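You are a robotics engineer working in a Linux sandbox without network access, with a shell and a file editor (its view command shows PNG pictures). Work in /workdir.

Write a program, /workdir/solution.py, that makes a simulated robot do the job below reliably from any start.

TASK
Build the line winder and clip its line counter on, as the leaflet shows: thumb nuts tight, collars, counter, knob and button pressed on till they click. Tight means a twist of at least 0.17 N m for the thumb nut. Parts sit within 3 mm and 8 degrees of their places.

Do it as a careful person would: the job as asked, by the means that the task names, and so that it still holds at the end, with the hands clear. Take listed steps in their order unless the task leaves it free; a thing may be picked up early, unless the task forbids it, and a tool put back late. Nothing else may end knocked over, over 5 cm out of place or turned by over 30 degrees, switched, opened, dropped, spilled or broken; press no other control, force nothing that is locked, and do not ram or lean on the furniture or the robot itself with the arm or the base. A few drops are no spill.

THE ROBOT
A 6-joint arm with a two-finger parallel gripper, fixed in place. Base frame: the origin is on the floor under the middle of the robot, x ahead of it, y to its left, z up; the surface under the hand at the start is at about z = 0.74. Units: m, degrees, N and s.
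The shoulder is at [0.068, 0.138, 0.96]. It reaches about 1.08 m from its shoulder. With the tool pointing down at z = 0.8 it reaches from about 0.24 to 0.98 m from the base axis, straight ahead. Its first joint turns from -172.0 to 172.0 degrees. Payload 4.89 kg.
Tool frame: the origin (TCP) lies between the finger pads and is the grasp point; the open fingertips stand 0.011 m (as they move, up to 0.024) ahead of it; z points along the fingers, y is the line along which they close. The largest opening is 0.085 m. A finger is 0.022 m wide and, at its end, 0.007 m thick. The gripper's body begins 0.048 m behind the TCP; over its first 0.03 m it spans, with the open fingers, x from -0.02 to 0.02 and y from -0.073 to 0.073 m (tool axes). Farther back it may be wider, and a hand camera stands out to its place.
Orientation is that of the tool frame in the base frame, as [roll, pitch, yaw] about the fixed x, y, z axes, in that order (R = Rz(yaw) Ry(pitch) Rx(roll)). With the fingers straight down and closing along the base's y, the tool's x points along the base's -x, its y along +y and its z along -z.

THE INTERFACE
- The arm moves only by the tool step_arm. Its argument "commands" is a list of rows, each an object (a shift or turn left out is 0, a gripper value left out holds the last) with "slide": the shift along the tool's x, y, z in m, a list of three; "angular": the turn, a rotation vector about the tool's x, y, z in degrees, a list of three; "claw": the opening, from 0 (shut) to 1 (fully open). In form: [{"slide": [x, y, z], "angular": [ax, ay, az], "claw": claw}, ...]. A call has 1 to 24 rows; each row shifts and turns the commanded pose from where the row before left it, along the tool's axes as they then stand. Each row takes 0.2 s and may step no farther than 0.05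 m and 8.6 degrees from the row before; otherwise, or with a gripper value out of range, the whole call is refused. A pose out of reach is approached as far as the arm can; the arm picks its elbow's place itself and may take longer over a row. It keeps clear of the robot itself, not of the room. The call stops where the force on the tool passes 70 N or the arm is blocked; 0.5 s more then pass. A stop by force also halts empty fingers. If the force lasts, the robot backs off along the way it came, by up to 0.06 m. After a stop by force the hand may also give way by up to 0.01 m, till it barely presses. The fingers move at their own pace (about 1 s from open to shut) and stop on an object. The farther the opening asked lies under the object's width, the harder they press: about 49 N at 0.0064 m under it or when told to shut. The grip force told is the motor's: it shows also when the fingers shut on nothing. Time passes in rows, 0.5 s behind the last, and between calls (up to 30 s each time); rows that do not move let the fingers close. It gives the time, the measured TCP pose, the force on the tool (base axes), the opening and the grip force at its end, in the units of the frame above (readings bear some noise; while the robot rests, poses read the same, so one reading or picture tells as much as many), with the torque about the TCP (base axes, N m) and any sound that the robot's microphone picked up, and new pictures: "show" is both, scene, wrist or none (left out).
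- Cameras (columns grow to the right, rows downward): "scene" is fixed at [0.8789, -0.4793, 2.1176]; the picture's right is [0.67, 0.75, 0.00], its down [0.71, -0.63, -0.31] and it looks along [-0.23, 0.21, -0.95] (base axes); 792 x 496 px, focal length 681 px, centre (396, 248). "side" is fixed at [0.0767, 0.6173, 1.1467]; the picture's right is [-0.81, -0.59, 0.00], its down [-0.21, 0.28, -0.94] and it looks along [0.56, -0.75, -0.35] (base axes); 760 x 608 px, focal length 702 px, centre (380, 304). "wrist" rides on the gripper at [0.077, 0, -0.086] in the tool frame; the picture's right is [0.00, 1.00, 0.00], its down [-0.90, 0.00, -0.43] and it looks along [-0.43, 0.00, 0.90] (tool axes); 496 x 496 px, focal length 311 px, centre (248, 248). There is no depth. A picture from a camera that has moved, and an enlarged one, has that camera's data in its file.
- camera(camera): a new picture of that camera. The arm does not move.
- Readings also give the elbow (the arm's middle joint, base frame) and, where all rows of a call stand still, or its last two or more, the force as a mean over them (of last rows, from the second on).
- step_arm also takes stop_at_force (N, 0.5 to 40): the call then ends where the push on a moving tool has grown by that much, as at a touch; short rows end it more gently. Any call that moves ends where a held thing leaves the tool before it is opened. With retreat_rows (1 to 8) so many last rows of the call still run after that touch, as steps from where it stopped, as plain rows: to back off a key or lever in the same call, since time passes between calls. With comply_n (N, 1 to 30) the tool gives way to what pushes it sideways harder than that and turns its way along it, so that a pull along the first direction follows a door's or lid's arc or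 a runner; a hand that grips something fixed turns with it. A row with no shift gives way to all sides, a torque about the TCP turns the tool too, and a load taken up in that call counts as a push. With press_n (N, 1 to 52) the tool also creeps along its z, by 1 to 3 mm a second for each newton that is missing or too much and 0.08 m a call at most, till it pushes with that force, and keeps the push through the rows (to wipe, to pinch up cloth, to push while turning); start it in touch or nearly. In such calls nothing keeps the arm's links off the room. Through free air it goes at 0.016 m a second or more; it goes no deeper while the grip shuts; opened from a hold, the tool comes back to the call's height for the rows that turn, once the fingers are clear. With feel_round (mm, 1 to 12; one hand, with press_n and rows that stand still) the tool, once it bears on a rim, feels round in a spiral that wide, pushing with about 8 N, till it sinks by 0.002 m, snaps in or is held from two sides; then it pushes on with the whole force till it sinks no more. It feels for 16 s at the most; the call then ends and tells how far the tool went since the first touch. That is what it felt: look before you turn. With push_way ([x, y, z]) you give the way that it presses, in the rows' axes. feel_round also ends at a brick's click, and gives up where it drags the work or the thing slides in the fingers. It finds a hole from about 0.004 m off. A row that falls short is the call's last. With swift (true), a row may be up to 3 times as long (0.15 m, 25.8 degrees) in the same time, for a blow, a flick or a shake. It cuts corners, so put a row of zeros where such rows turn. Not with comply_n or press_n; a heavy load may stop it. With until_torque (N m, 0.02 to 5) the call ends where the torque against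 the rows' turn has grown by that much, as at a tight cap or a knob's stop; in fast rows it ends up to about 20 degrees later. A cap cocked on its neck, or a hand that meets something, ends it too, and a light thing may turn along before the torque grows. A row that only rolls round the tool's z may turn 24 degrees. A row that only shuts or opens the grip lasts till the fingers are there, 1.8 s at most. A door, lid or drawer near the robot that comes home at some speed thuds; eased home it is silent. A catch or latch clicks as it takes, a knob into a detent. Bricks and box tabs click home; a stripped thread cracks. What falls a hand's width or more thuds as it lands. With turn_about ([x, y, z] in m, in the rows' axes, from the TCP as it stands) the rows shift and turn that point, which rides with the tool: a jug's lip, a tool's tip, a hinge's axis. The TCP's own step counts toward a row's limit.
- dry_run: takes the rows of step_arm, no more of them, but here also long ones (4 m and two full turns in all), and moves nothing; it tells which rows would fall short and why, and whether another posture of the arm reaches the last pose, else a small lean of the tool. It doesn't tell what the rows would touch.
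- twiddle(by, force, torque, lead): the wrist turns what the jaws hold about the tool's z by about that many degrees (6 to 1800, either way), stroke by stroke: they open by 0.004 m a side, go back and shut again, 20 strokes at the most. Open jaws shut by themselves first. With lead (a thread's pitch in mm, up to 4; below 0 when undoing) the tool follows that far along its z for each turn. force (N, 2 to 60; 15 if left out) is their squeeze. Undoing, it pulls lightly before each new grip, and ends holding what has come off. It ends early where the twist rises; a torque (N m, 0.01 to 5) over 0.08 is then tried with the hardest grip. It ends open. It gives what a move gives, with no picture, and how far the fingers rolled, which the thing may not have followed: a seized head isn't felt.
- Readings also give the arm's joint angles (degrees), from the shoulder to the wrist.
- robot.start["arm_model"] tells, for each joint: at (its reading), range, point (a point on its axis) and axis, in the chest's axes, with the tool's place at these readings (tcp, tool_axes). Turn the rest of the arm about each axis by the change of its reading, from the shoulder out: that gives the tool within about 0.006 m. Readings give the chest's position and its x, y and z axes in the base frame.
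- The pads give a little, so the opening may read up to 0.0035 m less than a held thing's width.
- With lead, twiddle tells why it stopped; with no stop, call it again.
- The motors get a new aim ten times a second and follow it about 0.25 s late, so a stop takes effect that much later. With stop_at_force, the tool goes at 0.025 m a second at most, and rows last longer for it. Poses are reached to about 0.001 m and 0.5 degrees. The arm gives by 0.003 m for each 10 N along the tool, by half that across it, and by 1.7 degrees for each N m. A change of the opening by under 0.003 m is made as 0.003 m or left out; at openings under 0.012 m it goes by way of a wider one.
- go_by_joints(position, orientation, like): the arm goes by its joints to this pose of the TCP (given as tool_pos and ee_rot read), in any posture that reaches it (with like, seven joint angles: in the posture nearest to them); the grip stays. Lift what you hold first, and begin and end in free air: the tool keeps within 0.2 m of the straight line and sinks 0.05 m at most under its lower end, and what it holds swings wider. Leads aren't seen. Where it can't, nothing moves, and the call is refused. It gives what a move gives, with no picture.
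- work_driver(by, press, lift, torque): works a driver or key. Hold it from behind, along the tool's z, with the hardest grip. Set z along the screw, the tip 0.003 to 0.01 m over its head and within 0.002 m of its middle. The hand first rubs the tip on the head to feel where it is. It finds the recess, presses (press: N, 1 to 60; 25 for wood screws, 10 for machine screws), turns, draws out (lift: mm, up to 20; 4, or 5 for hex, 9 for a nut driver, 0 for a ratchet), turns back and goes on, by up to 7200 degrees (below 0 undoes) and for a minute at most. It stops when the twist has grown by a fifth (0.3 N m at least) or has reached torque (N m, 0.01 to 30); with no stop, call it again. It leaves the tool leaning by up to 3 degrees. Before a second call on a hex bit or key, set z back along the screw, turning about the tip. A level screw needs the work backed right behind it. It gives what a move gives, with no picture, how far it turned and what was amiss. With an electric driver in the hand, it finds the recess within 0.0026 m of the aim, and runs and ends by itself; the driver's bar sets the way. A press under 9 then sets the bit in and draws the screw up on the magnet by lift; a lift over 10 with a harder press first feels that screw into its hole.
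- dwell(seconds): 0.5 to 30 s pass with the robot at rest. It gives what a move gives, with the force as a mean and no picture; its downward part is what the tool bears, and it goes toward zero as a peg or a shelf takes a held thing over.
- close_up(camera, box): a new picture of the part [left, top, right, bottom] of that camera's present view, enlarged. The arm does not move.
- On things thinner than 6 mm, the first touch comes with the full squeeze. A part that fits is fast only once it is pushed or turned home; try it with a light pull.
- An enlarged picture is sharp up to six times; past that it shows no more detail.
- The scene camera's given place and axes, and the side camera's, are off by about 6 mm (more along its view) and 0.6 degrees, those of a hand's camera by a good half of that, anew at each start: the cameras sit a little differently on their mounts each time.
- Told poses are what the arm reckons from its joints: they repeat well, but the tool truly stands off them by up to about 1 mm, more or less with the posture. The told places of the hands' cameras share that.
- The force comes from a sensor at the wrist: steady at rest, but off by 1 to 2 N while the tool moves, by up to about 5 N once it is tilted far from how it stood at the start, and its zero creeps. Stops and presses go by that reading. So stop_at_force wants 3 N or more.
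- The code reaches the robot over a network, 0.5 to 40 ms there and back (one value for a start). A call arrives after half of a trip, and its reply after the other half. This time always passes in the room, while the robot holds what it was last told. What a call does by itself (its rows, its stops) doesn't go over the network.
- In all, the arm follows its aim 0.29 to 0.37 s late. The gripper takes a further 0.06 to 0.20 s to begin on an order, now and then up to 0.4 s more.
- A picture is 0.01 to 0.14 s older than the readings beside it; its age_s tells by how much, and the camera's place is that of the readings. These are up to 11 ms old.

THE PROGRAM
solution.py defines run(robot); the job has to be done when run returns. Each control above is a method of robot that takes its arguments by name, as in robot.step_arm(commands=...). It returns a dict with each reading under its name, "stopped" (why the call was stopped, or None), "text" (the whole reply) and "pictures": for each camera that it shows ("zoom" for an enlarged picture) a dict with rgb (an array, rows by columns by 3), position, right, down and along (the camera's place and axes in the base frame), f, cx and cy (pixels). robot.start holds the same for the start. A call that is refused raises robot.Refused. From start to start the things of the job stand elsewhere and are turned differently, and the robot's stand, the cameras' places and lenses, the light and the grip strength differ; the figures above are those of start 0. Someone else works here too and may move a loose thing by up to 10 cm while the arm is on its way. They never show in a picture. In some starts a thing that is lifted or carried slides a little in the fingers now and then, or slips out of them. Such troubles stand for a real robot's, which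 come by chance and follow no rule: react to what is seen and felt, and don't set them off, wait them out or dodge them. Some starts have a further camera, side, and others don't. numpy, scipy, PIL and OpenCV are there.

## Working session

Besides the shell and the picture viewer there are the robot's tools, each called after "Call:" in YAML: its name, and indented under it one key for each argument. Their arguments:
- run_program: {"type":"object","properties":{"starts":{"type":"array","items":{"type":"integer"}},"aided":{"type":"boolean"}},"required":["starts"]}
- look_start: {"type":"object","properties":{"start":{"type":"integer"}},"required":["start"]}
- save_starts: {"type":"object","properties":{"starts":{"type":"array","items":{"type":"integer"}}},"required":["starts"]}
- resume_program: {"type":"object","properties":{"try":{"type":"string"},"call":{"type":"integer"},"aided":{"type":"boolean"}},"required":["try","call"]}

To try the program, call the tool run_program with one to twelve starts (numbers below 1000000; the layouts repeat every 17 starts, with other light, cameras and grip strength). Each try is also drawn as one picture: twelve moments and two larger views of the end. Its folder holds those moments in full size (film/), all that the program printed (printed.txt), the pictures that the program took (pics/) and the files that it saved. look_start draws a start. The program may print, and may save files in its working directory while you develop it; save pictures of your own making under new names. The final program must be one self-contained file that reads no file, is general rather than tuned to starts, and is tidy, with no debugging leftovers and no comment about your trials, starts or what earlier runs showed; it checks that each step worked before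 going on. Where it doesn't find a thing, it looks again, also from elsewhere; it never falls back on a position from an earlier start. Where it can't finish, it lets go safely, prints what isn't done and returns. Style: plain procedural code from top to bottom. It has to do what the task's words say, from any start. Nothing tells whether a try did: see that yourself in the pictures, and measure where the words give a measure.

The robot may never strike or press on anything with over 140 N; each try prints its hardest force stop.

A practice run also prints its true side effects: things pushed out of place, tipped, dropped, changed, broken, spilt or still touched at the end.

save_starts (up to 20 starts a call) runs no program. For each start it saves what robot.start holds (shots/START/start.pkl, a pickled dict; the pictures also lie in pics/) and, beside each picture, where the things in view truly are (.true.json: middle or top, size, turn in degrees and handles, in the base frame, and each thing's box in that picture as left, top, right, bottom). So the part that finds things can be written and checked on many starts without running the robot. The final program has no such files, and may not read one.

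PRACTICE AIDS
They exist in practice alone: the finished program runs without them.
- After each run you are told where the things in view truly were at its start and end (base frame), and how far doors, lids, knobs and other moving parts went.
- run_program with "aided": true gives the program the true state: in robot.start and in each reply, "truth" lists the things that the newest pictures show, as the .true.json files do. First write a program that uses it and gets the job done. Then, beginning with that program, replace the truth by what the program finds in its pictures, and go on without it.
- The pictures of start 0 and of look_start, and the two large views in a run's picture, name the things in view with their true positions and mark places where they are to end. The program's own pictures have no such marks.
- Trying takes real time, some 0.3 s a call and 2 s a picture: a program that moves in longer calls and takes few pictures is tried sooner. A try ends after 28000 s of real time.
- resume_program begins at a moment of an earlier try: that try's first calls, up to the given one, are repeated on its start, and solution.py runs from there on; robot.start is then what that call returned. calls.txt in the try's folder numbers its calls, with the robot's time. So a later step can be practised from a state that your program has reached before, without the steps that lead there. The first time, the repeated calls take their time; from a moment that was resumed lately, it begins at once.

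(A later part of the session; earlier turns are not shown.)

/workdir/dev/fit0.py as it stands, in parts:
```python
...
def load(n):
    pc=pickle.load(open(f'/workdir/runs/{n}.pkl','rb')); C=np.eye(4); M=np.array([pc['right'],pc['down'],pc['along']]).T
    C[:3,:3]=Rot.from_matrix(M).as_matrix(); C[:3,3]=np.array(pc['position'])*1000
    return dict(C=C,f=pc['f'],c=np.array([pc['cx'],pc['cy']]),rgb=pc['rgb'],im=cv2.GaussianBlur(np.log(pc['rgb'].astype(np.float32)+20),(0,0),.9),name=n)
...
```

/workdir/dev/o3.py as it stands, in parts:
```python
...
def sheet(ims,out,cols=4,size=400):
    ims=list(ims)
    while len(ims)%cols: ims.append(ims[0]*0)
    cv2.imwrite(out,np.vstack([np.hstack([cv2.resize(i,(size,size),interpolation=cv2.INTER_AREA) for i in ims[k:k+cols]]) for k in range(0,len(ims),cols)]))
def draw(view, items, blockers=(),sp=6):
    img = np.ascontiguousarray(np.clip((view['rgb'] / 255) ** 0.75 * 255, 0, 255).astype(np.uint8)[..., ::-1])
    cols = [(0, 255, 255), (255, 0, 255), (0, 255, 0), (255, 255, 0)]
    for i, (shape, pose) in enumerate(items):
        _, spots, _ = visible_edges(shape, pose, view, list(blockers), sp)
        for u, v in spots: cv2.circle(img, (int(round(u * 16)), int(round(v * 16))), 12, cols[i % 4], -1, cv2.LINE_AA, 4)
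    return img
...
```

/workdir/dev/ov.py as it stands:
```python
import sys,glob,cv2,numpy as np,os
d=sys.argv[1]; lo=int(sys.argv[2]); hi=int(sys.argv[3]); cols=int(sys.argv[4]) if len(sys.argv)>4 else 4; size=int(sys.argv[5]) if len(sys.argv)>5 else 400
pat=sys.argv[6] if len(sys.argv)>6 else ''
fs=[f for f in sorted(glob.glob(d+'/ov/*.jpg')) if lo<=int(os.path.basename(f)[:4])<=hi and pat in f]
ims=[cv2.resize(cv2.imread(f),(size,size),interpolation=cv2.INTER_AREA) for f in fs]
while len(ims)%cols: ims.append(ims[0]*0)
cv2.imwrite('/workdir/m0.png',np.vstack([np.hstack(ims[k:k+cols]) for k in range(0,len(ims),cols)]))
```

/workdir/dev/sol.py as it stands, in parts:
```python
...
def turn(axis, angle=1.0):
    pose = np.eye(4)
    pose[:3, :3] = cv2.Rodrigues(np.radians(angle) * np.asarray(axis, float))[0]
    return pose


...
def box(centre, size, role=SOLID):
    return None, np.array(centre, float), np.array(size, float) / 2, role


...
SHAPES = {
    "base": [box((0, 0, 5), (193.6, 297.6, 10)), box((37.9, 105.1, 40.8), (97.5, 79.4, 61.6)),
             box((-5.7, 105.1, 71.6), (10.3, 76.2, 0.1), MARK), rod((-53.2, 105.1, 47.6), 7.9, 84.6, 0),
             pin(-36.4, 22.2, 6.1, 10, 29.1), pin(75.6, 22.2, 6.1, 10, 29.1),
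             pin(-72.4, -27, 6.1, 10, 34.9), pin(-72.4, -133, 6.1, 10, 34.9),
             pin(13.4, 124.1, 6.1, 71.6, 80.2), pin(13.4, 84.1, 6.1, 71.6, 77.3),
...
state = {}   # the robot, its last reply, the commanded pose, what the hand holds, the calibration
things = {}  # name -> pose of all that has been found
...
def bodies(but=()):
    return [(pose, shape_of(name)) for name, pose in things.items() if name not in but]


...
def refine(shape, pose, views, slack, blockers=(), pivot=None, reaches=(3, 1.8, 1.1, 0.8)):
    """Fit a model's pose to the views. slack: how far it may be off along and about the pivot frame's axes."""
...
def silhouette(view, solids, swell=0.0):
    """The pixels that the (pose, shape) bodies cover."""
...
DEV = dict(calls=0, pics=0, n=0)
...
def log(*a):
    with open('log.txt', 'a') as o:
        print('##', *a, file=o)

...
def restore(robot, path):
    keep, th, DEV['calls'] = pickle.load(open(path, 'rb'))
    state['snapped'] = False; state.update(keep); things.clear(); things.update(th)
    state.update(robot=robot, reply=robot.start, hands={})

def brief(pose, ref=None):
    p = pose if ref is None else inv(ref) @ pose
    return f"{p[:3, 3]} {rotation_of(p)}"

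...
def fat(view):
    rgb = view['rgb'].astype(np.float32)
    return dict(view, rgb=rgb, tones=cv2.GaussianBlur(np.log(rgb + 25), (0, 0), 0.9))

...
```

Call:
run_program:
  starts: [34,35,36,37,38,39,40,41]

```text
start 34: the program ran to its end; ended at 182 s after 63 calls; force stops 0; side effects: none; picture: runs/017_start34/film.png
truly, at the start (base frame, m): axle upright middle [0.629, 0.211, 0.777], turned 85.0 degrees; brake hub middle [0.654, -0.496, 0.768], turned 0.0 degrees; felt washer middle [0.654, -0.544, 0.764], turned 0.0 degrees; braid spool middle [0.63, -0.422, 0.79], turned 0.0 degrees; brass spacer middle [0.586, -0.493, 0.756], turned 0.0 degrees; drive disc middle [0.456, 0.135, 0.769], turned -90.0 degrees; empty take-up spool middle [0.486, 0.228, 0.773], turned -90.0 degrees; counter rail middle [0.44, -0.479, 0.752], turned -130.0 degrees; counter shoe middle [0.844, -0.407, 0.751], turned 25.0 degrees; line guide middle [0.562, 0.182, 0.779], turned -90.0 degrees; tool block middle [0.609, 0.11, 0.747], turned -90.0 degrees; axle collar middle [0.586, -0.543, 0.759], turned 0.0 degrees; shaft collar middle [0.508, 0.135, 0.757], turned -90.0 degrees; clip-on line counter middle [0.367, -0.263, 0.758], turned 121.0 degrees; thumb nut middle [0.365, 0.154, 0.747], turned -165.0 degrees; thumb nut middle [0.642, -0.301, 0.747], turned -132.0 degrees
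truly, at the end (base frame, m): axle upright middle [0.629, 0.211, 0.777], turned 85.0 degrees; brake hub middle [0.654, -0.496, 0.768], turned 0.0 degrees; felt washer middle [0.654, -0.544, 0.764], turned 0.0 degrees; braid spool middle [0.63, -0.422, 0.79], turned 0.0 degrees; brass spacer middle [0.586, -0.493, 0.756], turned 0.0 degrees; drive disc middle [0.456, 0.135, 0.769], turned -90.0 degrees; empty take-up spool middle [0.486, 0.228, 0.773], turned -90.0 degrees; counter rail middle [0.44, -0.479, 0.752], turned -130.0 degrees; counter shoe middle [0.844, -0.407, 0.751], turned 25.0 degrees; line guide middle [0.562, 0.182, 0.779], turned -90.0 degrees; tool block middle [0.609, 0.11, 0.747], turned -90.0 degrees; axle collar middle [0.586, -0.543, 0.759], turned 0.0 degrees; shaft collar middle [0.508, 0.135, 0.757], turned -90.0 degrees; clip-on line counter middle [0.367, -0.263, 0.758], turned 121.0 degrees; thumb nut middle [0.365, 0.154, 0.747], turned -165.0 degrees; thumb nut middle [0.642, -0.301, 0.747], turned -132.0 degrees
missing [] cpu 122 pics 39

start 35: the program crashed; ended at 3 s after 2 calls; force stops 0; side effects: none; picture: runs/017_start35/film.png
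truly, at the start (base frame, m): axle upright middle [0.43, 0.597, 0.777], turned 136.0 degrees; brake hub middle [0.955, 0.112, 0.768], turned 45.0 degrees; felt washer middle [0.989, 0.078, 0.764], turned 45.0 degrees; braid spool middle [0.885, 0.147, 0.79], turned 45.0 degrees; brass spacer middle [0.904, 0.066, 0.756], turned 45.0 degrees; drive disc middle [0.368, 0.418, 0.769], turned -45.0 degrees; empty take-up spool middle [0.324, 0.505, 0.773], turned -45.0 degrees; counter rail middle [0.654, -0.015, 0.752], turned 180.0 degrees; counter shoe middle [0.711, 0.069, 0.751], turned 118.0 degrees; line guide middle [0.41, 0.526, 0.779], turned -45.0 degrees; tool block middle [0.422, 0.24, 0.747], turned -126.0 degrees; axle collar middle [0.94, 0.03, 0.759], turned 45.0 degrees; shaft collar middle [0.405, 0.455, 0.757], turned -45.0 degrees; clip-on line counter middle [0.613, 0.16, 0.758], turned 89.0 degrees; thumb nut middle [0.48, 0.159, 0.747], turned -68.0 degrees; thumb nut middle [0.6, 0.066, 0.747], turned -32.0 degrees
truly, at the end (base frame, m): axle upright middle [0.43, 0.597, 0.777], turned 136.0 degrees; brake hub middle [0.955, 0.112, 0.768], turned 45.0 degrees; felt washer middle [0.989, 0.078, 0.764], turned 45.0 degrees; braid spool middle [0.885, 0.147, 0.79], turned 45.0 degrees; brass spacer middle [0.904, 0.066, 0.756], turned 45.0 degrees; drive disc middle [0.368, 0.418, 0.769], turned -45.0 degrees; empty take-up spool middle [0.324, 0.505, 0.773], turned -45.0 degrees; counter rail middle [0.654, -0.015, 0.752], turned 180.0 degrees; counter shoe middle [0.711, 0.069, 0.751], turned 118.0 degrees; line guide middle [0.41, 0.526, 0.779], turned -45.0 degrees; tool block middle [0.422, 0.24, 0.747], turned -126.0 degrees; axle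 collar middle [0.94, 0.03, 0.759], turned 45.0 degrees; shaft collar middle [0.405, 0.455, 0.757], turned -45.0 degrees; clip-on line counter middle [0.613, 0.16, 0.758], turned 89.0 degrees; thumb nut middle [0.48, 0.159, 0.747], turned -68.0 degrees; thumb nut middle [0.6, 0.066, 0.747], turned -32.0 degrees
Traceback (most recent call last):
  File "solution.py", line 1455, in run
    find_base(); find_leaflet(); feel_bench(); calibrate(); checkpoint('cal')
                 ~~~~~~~~~~~~^^
  File "solution.py", line 827, in find_leaflet
    raise Stuck("no view behind the base")
<run_path>.Stuck: no view behind the base

start 36: the program ran to its end; ended at 276 s after 180 calls; force stops 0; side effects: none; picture: runs/017_start36/film.png
truly, at the start (base frame, m): axle upright middle [0.505, 0.613, 0.777], turned 125.0 degrees; brake hub middle [0.919, 0.076, 0.768], turned 45.0 degrees; felt washer middle [0.953, 0.042, 0.764], turned 45.0 degrees; braid spool middle [0.85, 0.112, 0.79], turned 45.0 degrees; brass spacer middle [0.869, 0.03, 0.756], turned 45.0 degrees; drive disc middle [0.333, 0.383, 0.769], turned -45.0 degrees; empty take-up spool middle [0.289, 0.47, 0.773], turned -45.0 degrees; counter rail middle [0.596, -0.085, 0.752], turned 47.0 degrees; counter shoe middle [0.559, 0.117, 0.751], turned 26.0 degrees; line guide middle [0.375, 0.491, 0.779], turned -45.0 degrees; tool block middle [0.394, 0.272, 0.747], turned 145.0 degrees; axle collar middle [0.904, -0.005, 0.759], turned 45.0 degrees; shaft collar middle [0.37, 0.419, 0.757], turned -45.0 degrees; clip-on line counter middle [0.733, 0.219, 0.758], turned -89.0 degrees; thumb nut middle [0.679, 0.149, 0.747], turned 126.0 degrees; thumb nut middle [0.282, 0.268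, 0.747], turned 86.0 degrees
truly, at the end (base frame, m): axle upright middle [0.505, 0.613, 0.777], turned 125.0 degrees; brake hub middle [0.919, 0.076, 0.768], turned 45.0 degrees; felt washer middle [0.953, 0.042, 0.764], turned 45.0 degrees; braid spool middle [0.85, 0.112, 0.79], turned 45.0 degrees; brass spacer middle [0.869, 0.03, 0.756], turned 45.0 degrees; drive disc middle [0.333, 0.383, 0.769], turned -45.0 degrees; empty take-up spool middle [0.289, 0.47, 0.773], turned -45.0 degrees; counter rail middle [0.596, -0.085, 0.752], turned 47.0 degrees; counter shoe middle [0.559, 0.117, 0.751], turned 26.0 degrees; line guide middle [0.375, 0.491, 0.779], turned -45.0 degrees; tool block middle [0.394, 0.272, 0.747], turned 145.0 degrees; axle collar middle [0.904, -0.005, 0.759], turned 45.0 degrees; shaft collar middle [0.37, 0.419, 0.757], turned -45.0 degrees; clip-on line counter middle [0.733, 0.219, 0.758], turned -89.0 degrees; thumb nut middle [0.679, 0.149, 0.747], turned 126.0 degrees; thumb nut middle [0.282, 0.268, 0.747], turned 86.0 degrees
missing ['axle rack', 'shaft rack', 'jog button', 'speed knob', 'axle upright'] cpu 212 pics 158

start 37: the program ran to its end; ended at 278 s after 94 calls; force stops 0; side effects: none; picture: runs/017_start37/film.png
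truly, at the start (base frame, m): axle upright middle [0.363, 0.6, 0.777], turned 138.0 degrees; brake hub middle [0.884, 0.112, 0.768], turned 45.0 degrees; felt washer middle [0.918, 0.078, 0.764], turned 45.0 degrees; braid spool middle [0.815, 0.147, 0.79], turned 45.0 degrees; brass spacer middle [0.834, 0.066, 0.756], turned 45.0 degrees; drive disc middle [0.298, 0.418, 0.769], turned -45.0 degrees; empty take-up spool middle [0.253, 0.505, 0.773], turned -45.0 degrees; counter rail middle [0.539, 0.075, 0.752], turned -10.0 degrees; counter shoe middle [0.867, 0.358, 0.751], turned -58.0 degrees; line guide middle [0.339, 0.526, 0.779], turned -45.0 degrees; tool block middle [0.493, 0.549, 0.747], turned 78.0 degrees; axle collar middle [0.869, 0.03, 0.759], turned 45.0 degrees; shaft collar middle [0.334, 0.455, 0.757], turned -45.0 degrees; clip-on line counter middle [0.751, 0.051, 0.758], turned -174.0 degrees; thumb nut middle [0.237, 0.252, 0.747], turned -170.0 degrees; thumb nut middle [0.341, 0.298, 0.747], turned 89.0 degrees
truly, at the end (base frame, m): axle upright middle [0.363, 0.6, 0.777], turned 138.0 degrees; brake hub middle [0.884, 0.112, 0.768], turned 45.0 degrees; felt washer middle [0.918, 0.078, 0.764], turned 45.0 degrees; braid spool middle [0.815, 0.147, 0.79], turned 45.0 degrees; brass spacer middle [0.834, 0.066, 0.756], turned 45.0 degrees; drive disc middle [0.298, 0.418, 0.769], turned -45.0 degrees; empty take-up spool middle [0.253, 0.505, 0.773], turned -45.0 degrees; counter rail middle [0.539, 0.075, 0.752], turned -10.0 degrees; counter shoe middle [0.867, 0.358, 0.751], turned -58.0 degrees; line guide middle [0.339, 0.526, 0.779], turned -45.0 degrees; tool block middle [0.493, 0.549, 0.747], turned 78.0 degrees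; axle collar middle [0.869, 0.03, 0.759], turned 45.0 degrees; shaft collar middle [0.334, 0.455, 0.757], turned -45.0 degrees; clip-on line counter middle [0.751, 0.051, 0.758], turned -174.0 degrees; thumb nut middle [0.237, 0.252, 0.747], turned -170.0 degrees; thumb nut middle [0.341, 0.298, 0.747], turned 89.0 degrees
missing ['shaft rack', 'tool block'] cpu 210 pics 68

start 38: the program crashed; ended at 3 s after 2 calls; force stops 0; side effects: none; picture: runs/017_start38/film.png
truly, at the start (base frame, m): axle upright middle [0.442, 0.67, 0.777], turned 136.0 degrees; brake hub middle [0.955, 0.183, 0.768], turned 45.0 degrees; felt washer middle [0.989, 0.149, 0.764], turned 45.0 degrees; braid spool middle [0.885, 0.218, 0.79], turned 45.0 degrees; brass spacer middle [0.904, 0.137, 0.756], turned 45.0 degrees; drive disc middle [0.368, 0.489, 0.769], turned -45.0 degrees; empty take-up spool middle [0.324, 0.576, 0.773], turned -45.0 degrees; counter rail middle [0.756, 0.107, 0.752], turned -131.0 degrees; counter shoe middle [0.494, 0.216, 0.751], turned 163.0 degrees; line guide middle [0.41, 0.597, 0.779], turned -45.0 degrees; tool block middle [0.409, 0.4, 0.747], turned 101.0 degrees; axle collar middle [0.94, 0.101, 0.759], turned 45.0 degrees; shaft collar middle [0.405, 0.525, 0.757], turned -45.0 degrees; clip-on line counter middle [0.823, 0.053, 0.758], turned -163.0 degrees; thumb nut middle [0.789, 0.26, 0.747], turned 161.0 degrees; thumb nut middle [0.733, 0.225, 0.747], turned 136.0 degrees
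truly, at the end (base frame, m): axle upright middle [0.442, 0.67, 0.777], turned 136.0 degrees; brake hub middle [0.955, 0.183, 0.768], turned 45.0 degrees; felt washer middle [0.989, 0.149, 0.764], turned 45.0 degrees; braid spool middle [0.885, 0.218, 0.79], turned 45.0 degrees; brass spacer middle [0.904, 0.137, 0.756], turned 45.0 degrees; drive disc middle [0.368, 0.489, 0.769], turned -45.0 degrees; empty take-up spool middle [0.324, 0.576, 0.773], turned -45.0 degrees; counter rail middle [0.756, 0.107, 0.752], turned -131.0 degrees; counter shoe middle [0.494, 0.216, 0.751], turned 163.0 degrees; line guide middle [0.41, 0.597, 0.779], turned -45.0 degrees; tool block middle [0.409, 0.4, 0.747], turned 101.0 degrees; axle collar middle [0.94, 0.101, 0.759], turned 45.0 degrees; shaft collar middle [0.405, 0.525, 0.757], turned -45.0 degrees; clip-on line counter middle [0.823, 0.053, 0.758], turned -163.0 degrees; thumb nut middle [0.789, 0.26, 0.747], turned 161.0 degrees; thumb nut middle [0.733, 0.225, 0.747], turned 136.0 degrees
Traceback (most recent call last):
  File "solution.py", line 1455, in run
    find_base(); find_leaflet(); feel_bench(); calibrate(); checkpoint('cal')
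                 ~~~~~~~~~~~~^^
  File "solution.py", line 827, in find_leaflet
    raise Stuck("no view behind the base")
<run_path>.Stuck: no view behind the base

start 39: the program ran to its end; ended at 180 s after 58 calls; force stops 0; side effects: none; picture: runs/017_start39/film.png
truly, at the start (base frame, m): axle upright middle [0.403, 0.621, 0.777], turned 135.0 degrees; brake hub middle [0.919, 0.147, 0.768], turned 45.0 degrees; felt washer middle [0.953, 0.113, 0.764], turned 45.0 degrees; braid spool middle [0.85, 0.182, 0.79], turned 45.0 degrees; brass spacer middle [0.869, 0.101, 0.756], turned 45.0 degrees; drive disc middle [0.333, 0.453, 0.769], turned -45.0 degrees; empty take-up spool middle [0.289, 0.54, 0.773], turned -45.0 degrees; counter rail middle [0.507, 0.028, 0.752], turned 40.0 degrees; counter shoe middle [0.923, 0.296, 0.751], turned 21.0 degrees; line guide middle [0.375, 0.561, 0.779], turned -45.0 degrees; tool block middle [0.51, 0.725, 0.747], turned 112.0 degrees; axle collar middle [0.904, 0.066, 0.759], turned 45.0 degrees; shaft collar middle [0.37, 0.49, 0.757], turned -45.0 degrees; clip-on line counter middle [0.842, 0.038, 0.758], turned 11.0 degrees; thumb nut middle [0.775, 0.301, 0.747], turned 143.0 degrees; thumb nut middle [0.467, 0.296, 0.747], turned -154.0 degrees
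truly, at the end (base frame, m): axle upright middle [0.403, 0.621, 0.777], turned 135.0 degrees; brake hub middle [0.919, 0.147, 0.768], turned 45.0 degrees; felt washer middle [0.953, 0.113, 0.764], turned 45.0 degrees; braid spool middle [0.85, 0.182, 0.79], turned 45.0 degrees; brass spacer middle [0.869, 0.101, 0.756], turned 45.0 degrees; drive disc middle [0.333, 0.453, 0.769], turned -45.0 degrees; empty take-up spool middle [0.289, 0.54, 0.773], turned -45.0 degrees; counter rail middle [0.507, 0.028, 0.752], turned 40.0 degrees; counter shoe middle [0.923, 0.296, 0.751], turned 21.0 degrees; line guide middle [0.375, 0.561, 0.779], turned -45.0 degrees; tool block middle [0.51, 0.725, 0.747], turned 112.0 degrees; axle collar middle [0.904, 0.066, 0.759], turned 45.0 degrees; shaft collar middle [0.37, 0.49, 0.757], turned -45.0 degrees; clip-on line counter middle [0.842, 0.038, 0.758], turned 11.0 degrees; thumb nut middle [0.775, 0.301, 0.747], turned 143.0 degrees; thumb nut middle [0.467, 0.296, 0.747], turned -154.0 degrees
missing [] cpu 118 pics 35

start 40: the program crashed; ended at 3 s after 2 calls; force stops 0; side effects: none; picture: runs/017_start40/film.png
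truly, at the start (base frame, m): axle upright middle [0.538, 0.77, 0.777], turned 130.0 degrees; brake hub middle [0.99, 0.218, 0.768], turned 45.0 degrees; felt washer middle [1.024, 0.184, 0.764], turned 45.0 degrees; braid spool middle [0.921, 0.253, 0.79], turned 45.0 degrees; brass spacer middle [0.94, 0.172, 0.756], turned 45.0 degrees; drive disc middle [0.404, 0.524, 0.769], turned -45.0 degrees; empty take-up spool middle [0.359, 0.611, 0.773], turned -45.0 degrees; counter rail middle [0.624, 0.102, 0.752], turned -31.0 degrees; counter shoe middle [1.009, 0.393, 0.751], turned 74.0 degrees; line guide middle [0.445, 0.632, 0.779], turned -45.0 degrees; tool block middle [0.459, 0.298, 0.747], turned -88.0 degrees; axle collar middle [0.975, 0.137, 0.759], turned 45.0 degrees; shaft collar middle [0.44, 0.561, 0.757], turned -45.0 degrees; clip-on line counter middle [0.749, 0.132, 0.758], turned -10.0 degrees; thumb nut middle [0.861, 0.334, 0.747], turned 138.0 degrees; thumb nut middle [0.715, 0.255, 0.747], turned -21.0 degrees
truly, at the end (base frame, m): axle upright middle [0.538, 0.77, 0.777], turned 130.0 degrees; brake hub middle [0.99, 0.218, 0.768], turned 45.0 degrees; felt washer middle [1.024, 0.184, 0.764], turned 45.0 degrees; braid spool middle [0.921, 0.253, 0.79], turned 45.0 degrees; brass spacer middle [0.94, 0.172, 0.756], turned 45.0 degrees; drive disc middle [0.404, 0.524, 0.769], turned -45.0 degrees; empty take-up spool middle [0.359, 0.611, 0.773], turned -45.0 degrees; counter rail middle [0.624, 0.102, 0.752], turned -31.0 degrees; counter shoe middle [1.009, 0.393, 0.751], turned 74.0 degrees; line guide middle [0.445, 0.632, 0.779], turned -45.0 degrees; tool block middle [0.459, 0.298, 0.747], turned -88.0 degrees; axle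 collar middle [0.975, 0.137, 0.759], turned 45.0 degrees; shaft collar middle [0.44, 0.561, 0.757], turned -45.0 degrees; clip-on line counter middle [0.749, 0.132, 0.758], turned -10.0 degrees; thumb nut middle [0.861, 0.334, 0.747], turned 138.0 degrees; thumb nut middle [0.715, 0.255, 0.747], turned -21.0 degrees
Traceback (most recent call last):
  File "solution.py", line 1455, in run
    find_base(); find_leaflet(); feel_bench(); calibrate(); checkpoint('cal')
                 ~~~~~~~~~~~~^^
  File "solution.py", line 827, in find_leaflet
    raise Stuck("no view behind the base")
<run_path>.Stuck: no view behind the base

start 41: the program crashed; ended at 3 s after 2 calls; force stops 0; side effects: none; picture: runs/017_start41/film.png
truly, at the start (base frame, m): axle upright middle [0.484, 0.71, 0.777], turned 145.0 degrees; brake hub middle [0.955, 0.182, 0.768], turned 45.0 degrees; felt washer middle [0.989, 0.148, 0.764], turned 45.0 degrees; braid spool middle [0.885, 0.218, 0.79], turned 45.0 degrees; brass spacer middle [0.904, 0.136, 0.756], turned 45.0 degrees; drive disc middle [0.368, 0.489, 0.769], turned -45.0 degrees; empty take-up spool middle [0.324, 0.576, 0.773], turned -45.0 degrees; counter rail middle [0.762, 0.256, 0.752], turned 100.0 degrees; counter shoe middle [0.639, 0.116, 0.751], turned -47.0 degrees; line guide middle [0.41, 0.597, 0.779], turned -45.0 degrees; tool block middle [0.387, 0.252, 0.747], turned -120.0 degrees; axle collar middle [0.94, 0.101, 0.759], turned 45.0 degrees; shaft collar middle [0.405, 0.525, 0.757], turned -45.0 degrees; clip-on line counter middle [0.959, 0.295, 0.758], turned 20.0 degrees; thumb nut middle [0.548, 0.17, 0.747], turned 147.0 degrees; thumb nut middle [0.436, 0.4, 0.747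], turned -93.0 degrees
truly, at the end (base frame, m): axle upright middle [0.484, 0.71, 0.777], turned 145.0 degrees; brake hub middle [0.955, 0.182, 0.768], turned 45.0 degrees; felt washer middle [0.989, 0.148, 0.764], turned 45.0 degrees; braid spool middle [0.885, 0.218, 0.79], turned 45.0 degrees; brass spacer middle [0.904, 0.136, 0.756], turned 45.0 degrees; drive disc middle [0.368, 0.489, 0.769], turned -45.0 degrees; empty take-up spool middle [0.324, 0.576, 0.773], turned -45.0 degrees; counter rail middle [0.762, 0.256, 0.752], turned 100.0 degrees; counter shoe middle [0.639, 0.116, 0.751], turned -47.0 degrees; line guide middle [0.41, 0.597, 0.779], turned -45.0 degrees; tool block middle [0.387, 0.252, 0.747], turned -120.0 degrees; axle collar middle [0.94, 0.101, 0.759], turned 45.0 degrees; shaft collar middle [0.405, 0.525, 0.757], turned -45.0 degrees; clip-on line counter middle [0.959, 0.295, 0.758], turned 20.0 degrees; thumb nut middle [0.548, 0.17, 0.747], turned 147.0 degrees; thumb nut middle [0.436, 0.4, 0.747], turned -93.0 degrees
Traceback (most recent call last):
  File "solution.py", line 1455, in run
    find_base(); find_leaflet(); feel_bench(); calibrate(); checkpoint('cal')
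                 ~~~~~~~~~~~~^^
  File "solution.py", line 827, in find_leaflet
    raise Stuck("no view behind the base")
<run_path>.Stuck: no view behind the base
```

```bash
cd /workdir; for s in 34 36 37 39; do echo == $s; grep -v ' try ' runs/017_start$s/say.txt | cut -c1-120 | head -24; done; python3 dev/ov.py runs/017_start37 0 60 5 330
```

```text
== 34
[4] leaflet  fit 0.20 [170.56  18.29   0.01] [ 0.35 28.87 -1.3 ]
[31] identify shaft rack fit 0.69 [-91.99 267.31   0.19] [ 0.08 -0.05 -0.07]
[32] identify axle upright fit 0.85 [ 62.18 341.84   0.13] [ 0.19 -0.17 -5.09]
[33] identify tool block fit 0.56 [ 37.64 190.65   0.07] [  0.02   0.03 179.98]
[34] identify counter shoe fit 0.06 [ 40.14 151.27  33.72] [  39.25 -100.     96.48]
[35] identify thumb nut 1 fit 0.56 [-125.35    0.94    0.08] [0.   0.   0.07]
[36] identify thumb nut 2 fit 0.61 [-207.36  234.69    0.09] [ 0.   -0.    0.07]
[37] identify jog button fit 0.76 [-206.93   -0.29    0.08] [ 0.02 -0.01  0.07]
[41] identify speed knob fit 0.05 [  7.48 135.64  26.48] [179.89   0.11   0.21]
[42] identify counter shoe fit 0.16 [227.22 503.8   17.46] [ 18.06 128.98  -8.44]
[43] identify thumb nut 3 fit 0.16 [ 79.22 534.88   4.46] [   8.31  -54.57 -127.34]
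[44] identify line counter fit 0.19 [ 25.75 524.89  16.41] [23.24 64.47 32.61]
[45] identify thumb nut 3 fit 0.12 [ 22.83 544.34  11.6 ] [ 22.95 -88.23   8.38]
[46] identify counter shoe fit 0.19 [ 56.8  536.38  17.47] [ 82.37 106.05 -43.19]
[47] identify thumb nut 3 fit 0.42 [233.91 498.28   0.1 ] [ 0.   -0.    0.07]
[50] identify thumb nut 4 fit 0.60 [-111.12 -228.58    0.04] [ 0.   -0.01  0.07]
[51] identify speed knob fit 0.40 [ -28.51 -217.57    0.06] [ 0.01 -0.01  0.07]
[54] identify line counter fit 0.51 [-219.19 -159.68   14.09] [ -28.81  101.42 -116.18]
[55] identify counter shoe fit 0.09 [  70.37 -208.12   23.73] [ 72.48 -54.36  16.25]
[58] identify counter rail fit 0.19 [ -67.97 -604.42   22.42] [-124.17  129.64    2.75]
[59] identify counter rail fit 0.72 [-131.55 -399.51    0.  ] [  0.01   0.02 -39.83]
[62] identify axle rack fit 0.76 [  54.56 -389.87    0.15] [-0.17 -0.04  0.03]
[63] identify counter shoe fit 0.72 [ 268.21 -321.04    0.06] [ -0.03   0.03 114.72]
== 36
[4] leaflet  fit 0.43 [173.95 -46.75   0.  ] [-0.04 29.    0.1 ]
[29] identify line counter fit 0.02 [-158.37  426.49   16.33] [ 1.19 72.6  67.06]
[30] identify counter shoe fit 0.42 [-141.11 -126.28    0.05] [-0.03 -0.01 70.65]
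[31] identify tool block fit 0.02 [-305.74  192.84   11.89] [ 33.93  86.32 -33.52]
[32] identify tool block fit 0.63 [-150.7    94.09    0.08] [  -0.01   -0.02 -169.58]
[33] identify line counter fit 0.15 [ 41.89 532.07  54.78] [-179.     11.24   15.2 ]
[34] identify speed knob fit 0.01 [-261.25  328.93   10.51] [123.25  11.45 122.98]
[35] identify speed knob fit 0.01 [-232.99  412.8    10.5 ] [121.56  10.2  123.67]
[36] identify speed knob fit 0.01 [-340.58   88.77   10.51] [122.73  10.2  122.48]
[37] identify speed knob fit 0.03 [ 44.14 134.26  20.52] [-85.27 -62.03 -95.92]
[38] identify thumb nut 1 fit 0.64 [-233.25  170.37    0.03] [ -0.    -0.   -44.96]
[39] identify speed knob fit 0.01 [-339.65  286.      0.04] [ -0.    -0.   -44.96]
[40] identify speed knob fit 0.02 [-112.97  -54.72   10.52] [121.77   7.05 120.82]
[41] identify speed knob fit 0.01 [-229.37  481.26   10.5 ] [121.48   8.84 122.57]
[42] identify speed knob fit 0.01 [-273.29  460.05   10.51] [ 18.61 -87.99   4.29]
[43] identify speed knob fit 0.07 [ -15.7  -181.21   10.52] [ 28.49 -83.47  15.41]
[44] identify speed knob fit 0.01 [-137.3   550.25   10.51] [ -0.23 -90.86 -14.65]
[45] identify speed knob fit 0.00 [-199.55  310.16   16.45] [166.27 -68.82   0.62]
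[47] identify speed knob fit 0.02 [-237.9   173.59   10.51] [-106.3   -45.23 -111.55]
[48] identify speed knob fit 0.01 [-176.05  562.12   16.44] [166.29 -68.81   0.11]
[51] identify speed knob fit 0.07 [-152.56 -108.94    0.05] [ -0.    -0.   -44.96]
[54] identify speed knob fit 0.01 [201.48 173.86   0.06] [  0.    -0.   -44.96]
[55] identify speed knob fit 0.00 [-232.36  315.02   10.5 ] [  3.81 -89.49 -10.7 ]
[59] identify line counter fit 0.02 [243.43 225.1   14.17] [-83.31   6.    -6.77]
== 37
[4] leaflet  fit 0.46 [160.65  79.75  -0.  ] [-0.64 29.03  2.32]
[31] identify speed knob fit 0.51 [-255.97  -96.5    -0.08] [  0.01   0.   -44.87]
[32] identify thumb nut 1 fit 0.54 [-276.48  139.69   -0.09] [ -0.    -0.01 -44.87]
[33] identify thumb nut 2 fit 0.59 [-170.23   98.9    -0.07] [  0.01  -0.01 -44.87]
[34] identify thumb nut 3 fit 0.58 [-195.32  166.54   -0.09] [ -0.01  -0.01 -44.87]
[35] identify counter shoe fit 0.04 [-72.88 555.7   23.55] [ 15.26 -93.01 -52.33]
[36] identify line counter fit 0.16 [-13.81 539.83  16.22] [22.17 62.59 35.35]
[37] identify jog button fit 0.79 [-149.71    7.71   -0.04] [  0.01  -0.   -44.87]
[38] identify tool block fit 0.03 [-46.2  162.28  18.79] [86.15 -8.97 -9.27]
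[39] identify counter shoe fit 0.04 [ 58.01 148.66  33.6 ] [ 29.41 -99.66  91.39]
[40] identify counter shoe fit 0.02 [ 16.51 279.35  12.79] [ 74.5   71.05 -70.96]
[46] identify axle upright fit 0.68 [ 56.36 348.54  -0.06] [ 0.06 -0.02  3.1 ]
[47] identify counter shoe fit 0.12 [108.65 123.89  23.6 ] [-34.45 -87.67  32.71]
[48] identify line counter fit 0.22 [ 25.09 525.16  16.16] [23.38 63.47 30.4 ]
[49] identify counter shoe fit 0.04 [ 22.02 131.5   22.8 ] [-64.8   72.61  63.97]
[50] identify counter shoe fit 0.02 [-65.44 172.53  23.58] [-89.7  -38.71 -35.1 ]
[51] identify counter shoe fit 0.15 [ 50.25 533.88  17.3 ] [ 81.03 106.66 -40.  ]
[52] identify tool block fit 0.05 [ 43.39 150.86  11.8 ] [ 66.83  67.19 -71.12]
[53] identify thumb nut 4 fit 0.18 [ 58.4  531.04   4.26] [ 39.44 -19.41 -23.77]
[54] identify tool block fit 0.12 [122.63 517.41  11.79] [-128.8     1.77  124.81]
[59] identify counter shoe fit 0.10 [106.49 173.85  17.32] [ 74.49 111.92 -35.58]
[60] identify counter shoe fit 0.43 [ 251.82 -231.68   -0.03] [ -0.    -0.01 -12.61]
[61] identify thumb nut 4 fit 0.58 [ -51.9  -258.34   -0.03] [  0.    -0.   -44.87]
[65] identify tool block fit 0.01 [150.29 250.01  18.81] [75.88 59.04 58.14]
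== 39
[4] leaflet  fit 0.25 [178.92 -61.53  -0.  ] [ 0.37 29.   -1.45]
[29] identify shaft rack fit 0.78 [-92.08 266.34   0.  ] [ 0.   -0.1  -0.03]
[30] identify axle upright fit 0.78 [ 52.88 334.37  -0.02] [ 0.07 -0.1  -0.2 ]
[31] identify tool block fit 0.35 [202.55 281.67   0.01] [ -0.    -0.   -23.09]
[32] identify speed knob fit 0.06 [ 29.9  147.37  20.46] [ 59.84 -71.65  47.8 ]
[33] identify thumb nut 1 fit 0.56 [-132.35    7.72   -0.02] [  0.    -0.01 -44.89]
[34] identify line counter fit 0.04 [201.25 385.74   0.01] [  0.02   0.   -76.8 ]
[35] identify jog button fit 0.79 [-252.02  276.46   -0.05] [  0.01  -0.01 -44.89]
[36] identify speed knob fit 0.49 [-215.31  183.53   -0.08] [ -0.01   0.01 -44.89]
[39] identify counter shoe fit 0.06 [ 16.16 150.8   22.86] [ 70.78  70.87 -68.77]
[40] identify counter shoe fit 0.16 [238.06 492.16  17.35] [-142.81   45.58   69.02]
[41] identify thumb nut 2 fit 0.32 [222.42 486.51   4.36] [39.34 24.86 86.13]
[45] identify counter shoe fit 0.49 [ 193.14 -307.53    0.06] [-0.05  0.02 66.35]
[46] identify thumb nut 2 fit 0.61 [ -86.55 -220.09   -0.02] [ -0.    -0.02 -44.89]
[47] identify thumb nut 3 fit 0.61 [  88.48 -205.52    0.02] [  0.    -0.   -44.89]
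[48] identify thumb nut 4 fit 0.58 [  41.1  -177.59    0.02] [  0.    -0.02 -44.89]
[51] identify counter rail fit 0.91 [-293.93 -210.63   -0.11] [  0.01   0.02 -94.6 ]
[54] identify line counter fit 0.15 [ -49.8  -604.42   16.23] [ 85.17  42.4  137.39]
[55] identify line counter fit 0.40 [ -26.11 -455.68   14.12] [-74.3  -40.98  45.32]
[58] identify axle rack fit 0.76 [  55.86 -389.98   -0.07] [-0.2   0.01  0.02]
```

View /workdir/m0.png

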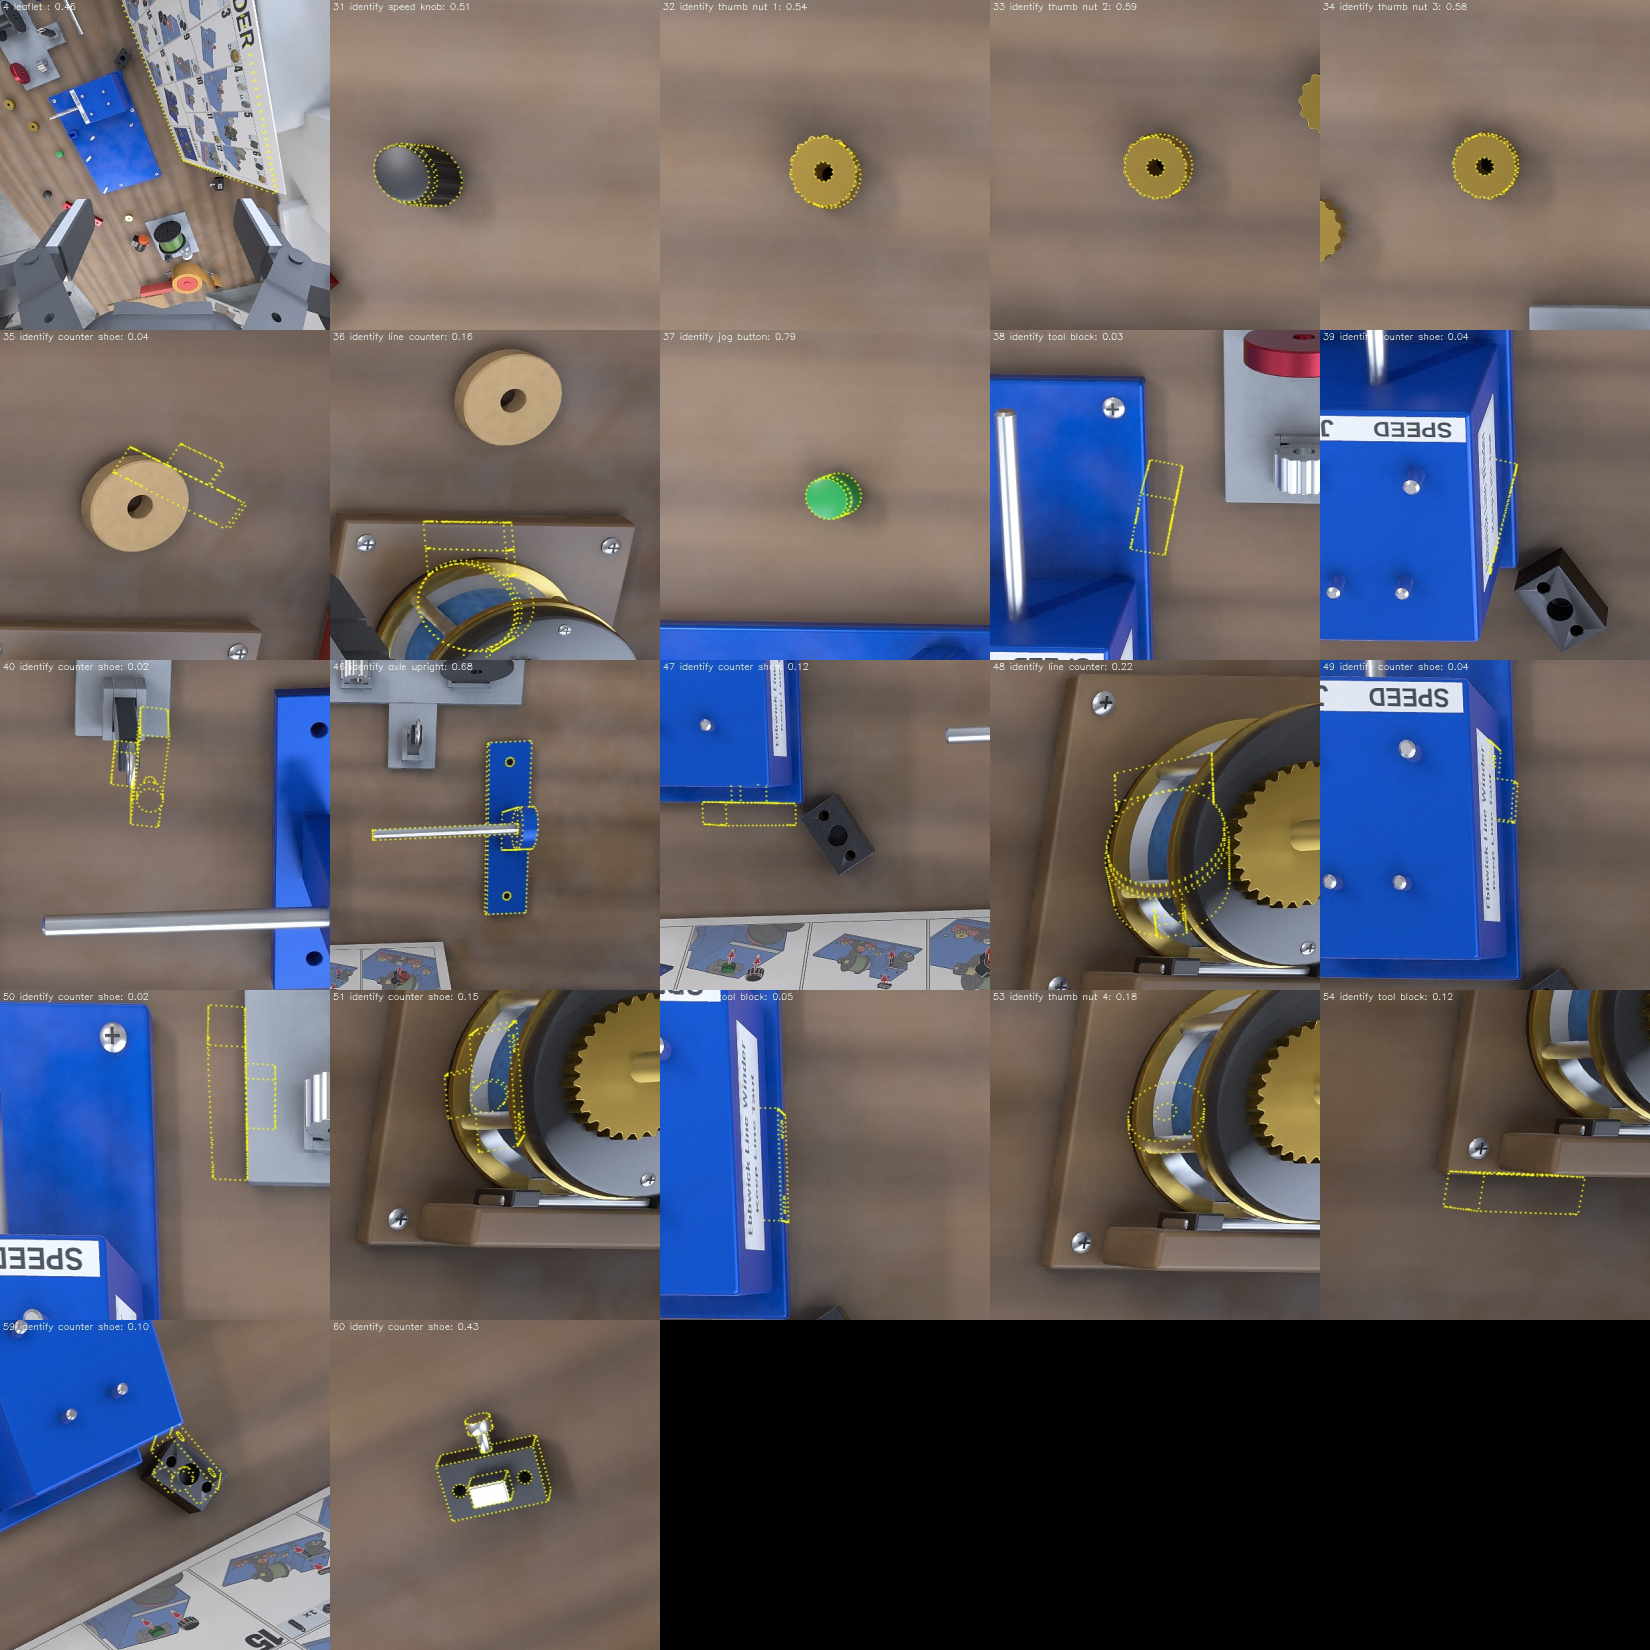

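```bash
cd /workdir; cat > dev/o8.py <<'E'
import sys; sys.path.insert(0,'/workdir/dev')
from o3 import *
class R: start={}
ims=[]
for s,ks in ((36,(0,1,5)),(37,(1,2,5))):
    d=f'runs/017_start{s}'
    restore(R, glob.glob(d+'/ck_*cal.pkl')[0]); n=DEV['calls']
    vs=[v for v in [fat(pickle.load(open(f,'rb'))) for f in sorted(glob.glob(d+'/views/*.pkl')) if int(f[-8:-4])>n] if v['f']<400]
    for k in ks:
        v=vs[k]
        l=np.log(cv2.GaussianBlur(v['rgb'],(0,0),1.1)+6)
        w=l[...,0]-l[...,2]
        m=silhouette(v,[(things['base'],[box((-100,-80,0),(550,900,0.1))])])&~silhouette(v,v['hand']+bodies(),4)
        h=silhouette(v,v['hand'],-4)
        print(s,np.percentile(w[m],[10,25,50,75,90]),np.percentile(w[h],[10,50,90]))
        ims+=[((v['rgb']/255)**.75*255)[...,::-1].astype(np.uint8),cv2.applyColorMap(np.clip((w+.2)/.8*255,0,255).astype(np.uint8),cv2.COLORMAP_TURBO)]
sheet(ims,'m0.png',4,440)
E
python3 dev/o8.py
```

```text
36 [-0.09  0.23  0.28  0.31  0.34] [-0.24 -0.09 -0.04]
36 [-0.26 -0.14  0.24  0.29  0.32] [-0.23 -0.06 -0.02]
36 [-0.2   0.07  0.27  0.3   0.33] [-0.25 -0.17 -0.05]
37 [-0.24 -0.17  0.29  0.34  0.37] [-0.21 -0.1  -0.06]
37 [-0.09  0.27  0.31  0.35  0.38] [-0.17 -0.12 -0.07]
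37 [-0.18  0.28  0.33  0.36  0.39] [-0.23 -0.21 -0.13]
```

View /workdir/m0.png

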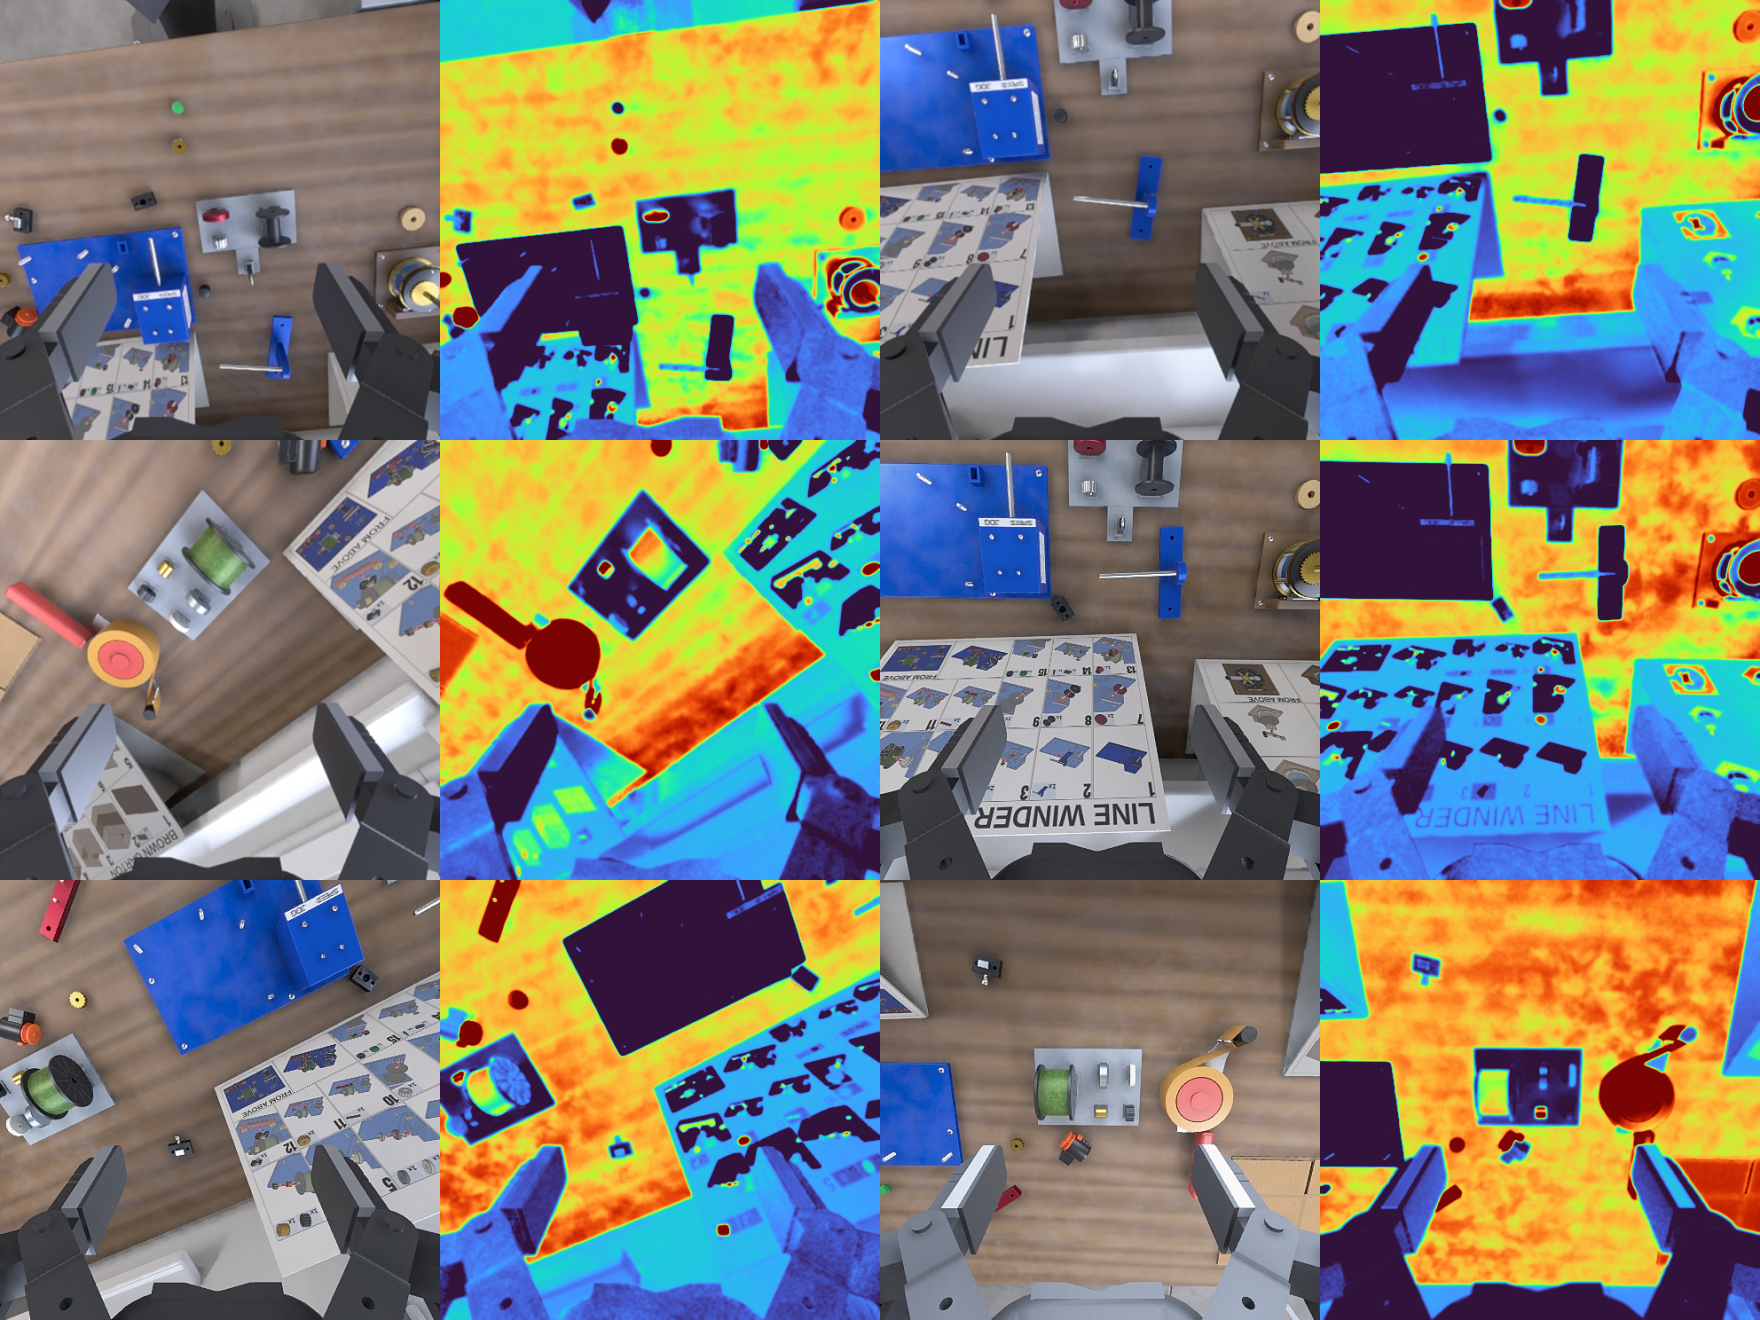

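```bash
cd /workdir; cat > dev/o9.py <<'E'
import sys; sys.path.insert(0,'/workdir/dev')
from o3 import *
class R: start={}
for s,y0,x0 in ((37,80,160),(34,18,165),(36,-46,130),(39,-61,170)):
    d=f'runs/017_start{s}'
    restore(R, glob.glob(d+'/ck_*cal.pkl')[0]); n=DEV['calls']
    vs=[v for v in [fat(pickle.load(open(f,'rb'))) for f in sorted(glob.glob(d+'/views/*.pkl')) if int(f[-8:-4])>n] if v['f']<400]
    v0=fat(pickle.load(open(d+'/views/0004.pkl','rb'))); v0['pose']=v0['told']@state['lens']
    vs=[v0]+vs
    best=[]
    for W in (400,410,420):
      for H in (290,305,320,335):
        for lean in (22,25,28,31):
          sh=[box((0,0,H/2),(0.5,W,H))]
          p=things['leaflet']@turn(Y,lean-29)
          p,f=refine(sh,p,vs,(15,15,0.1,.1,2,3),[(things['base'],SHAPES['base'])],reaches=(20,12,8,5,3))
          best.append((f,W,H,p))
    best.sort(key=lambda b:-b[0])
    for f,W,H,p in best[:3]: print(s,round(f,2),W,H,brief(p,things['base']))
    if s==37:
        f,W,H,p=best[0]; sheet([draw(v,[([box((0,0,H/2),(0.5,W,H))],p)]) for v in vs[:4]],'m0.png',4,440)
E
python3 dev/o9.py
```

```text
37 0.82 420 305 [165.46  86.51   0.41] [-0.47 28.47  2.43]
37 0.76 410 305 [165.7   81.29   0.39] [-0.43 28.52  2.42]
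37 0.75 420 305 [164.84  84.82   0.37] [-1.53 29.53  1.55]
34 0.69 420 305 [163.17  17.57   0.43] [ 0.18 29.05 -1.14]
34 0.69 420 305 [163.17  17.64   0.43] [ 0.22 29.05 -1.12]
34 0.63 420 335 [163.1   17.75   0.42] [ 0.2  28.98 -1.2 ]
36 0.39 400 290 [161.59 -50.57  -0.11] [ 0.65 22.8   1.63]
36 0.36 420 290 [176.67 -55.56  -0.12] [-0.69 27.41 -0.24]
36 0.33 400 290 [175.87 -45.86  -0.11] [-0.43 27.63 -0.02]
39 0.56 410 305 [178.01 -78.21   0.53] [ 0.86 28.57 -1.29]
39 0.56 400 305 [178.12 -73.15   0.54] [ 0.8  28.5  -1.38]
39 0.5 400 320 [178.06 -73.76   0.53] [ 0.44 28.08 -1.55]
```

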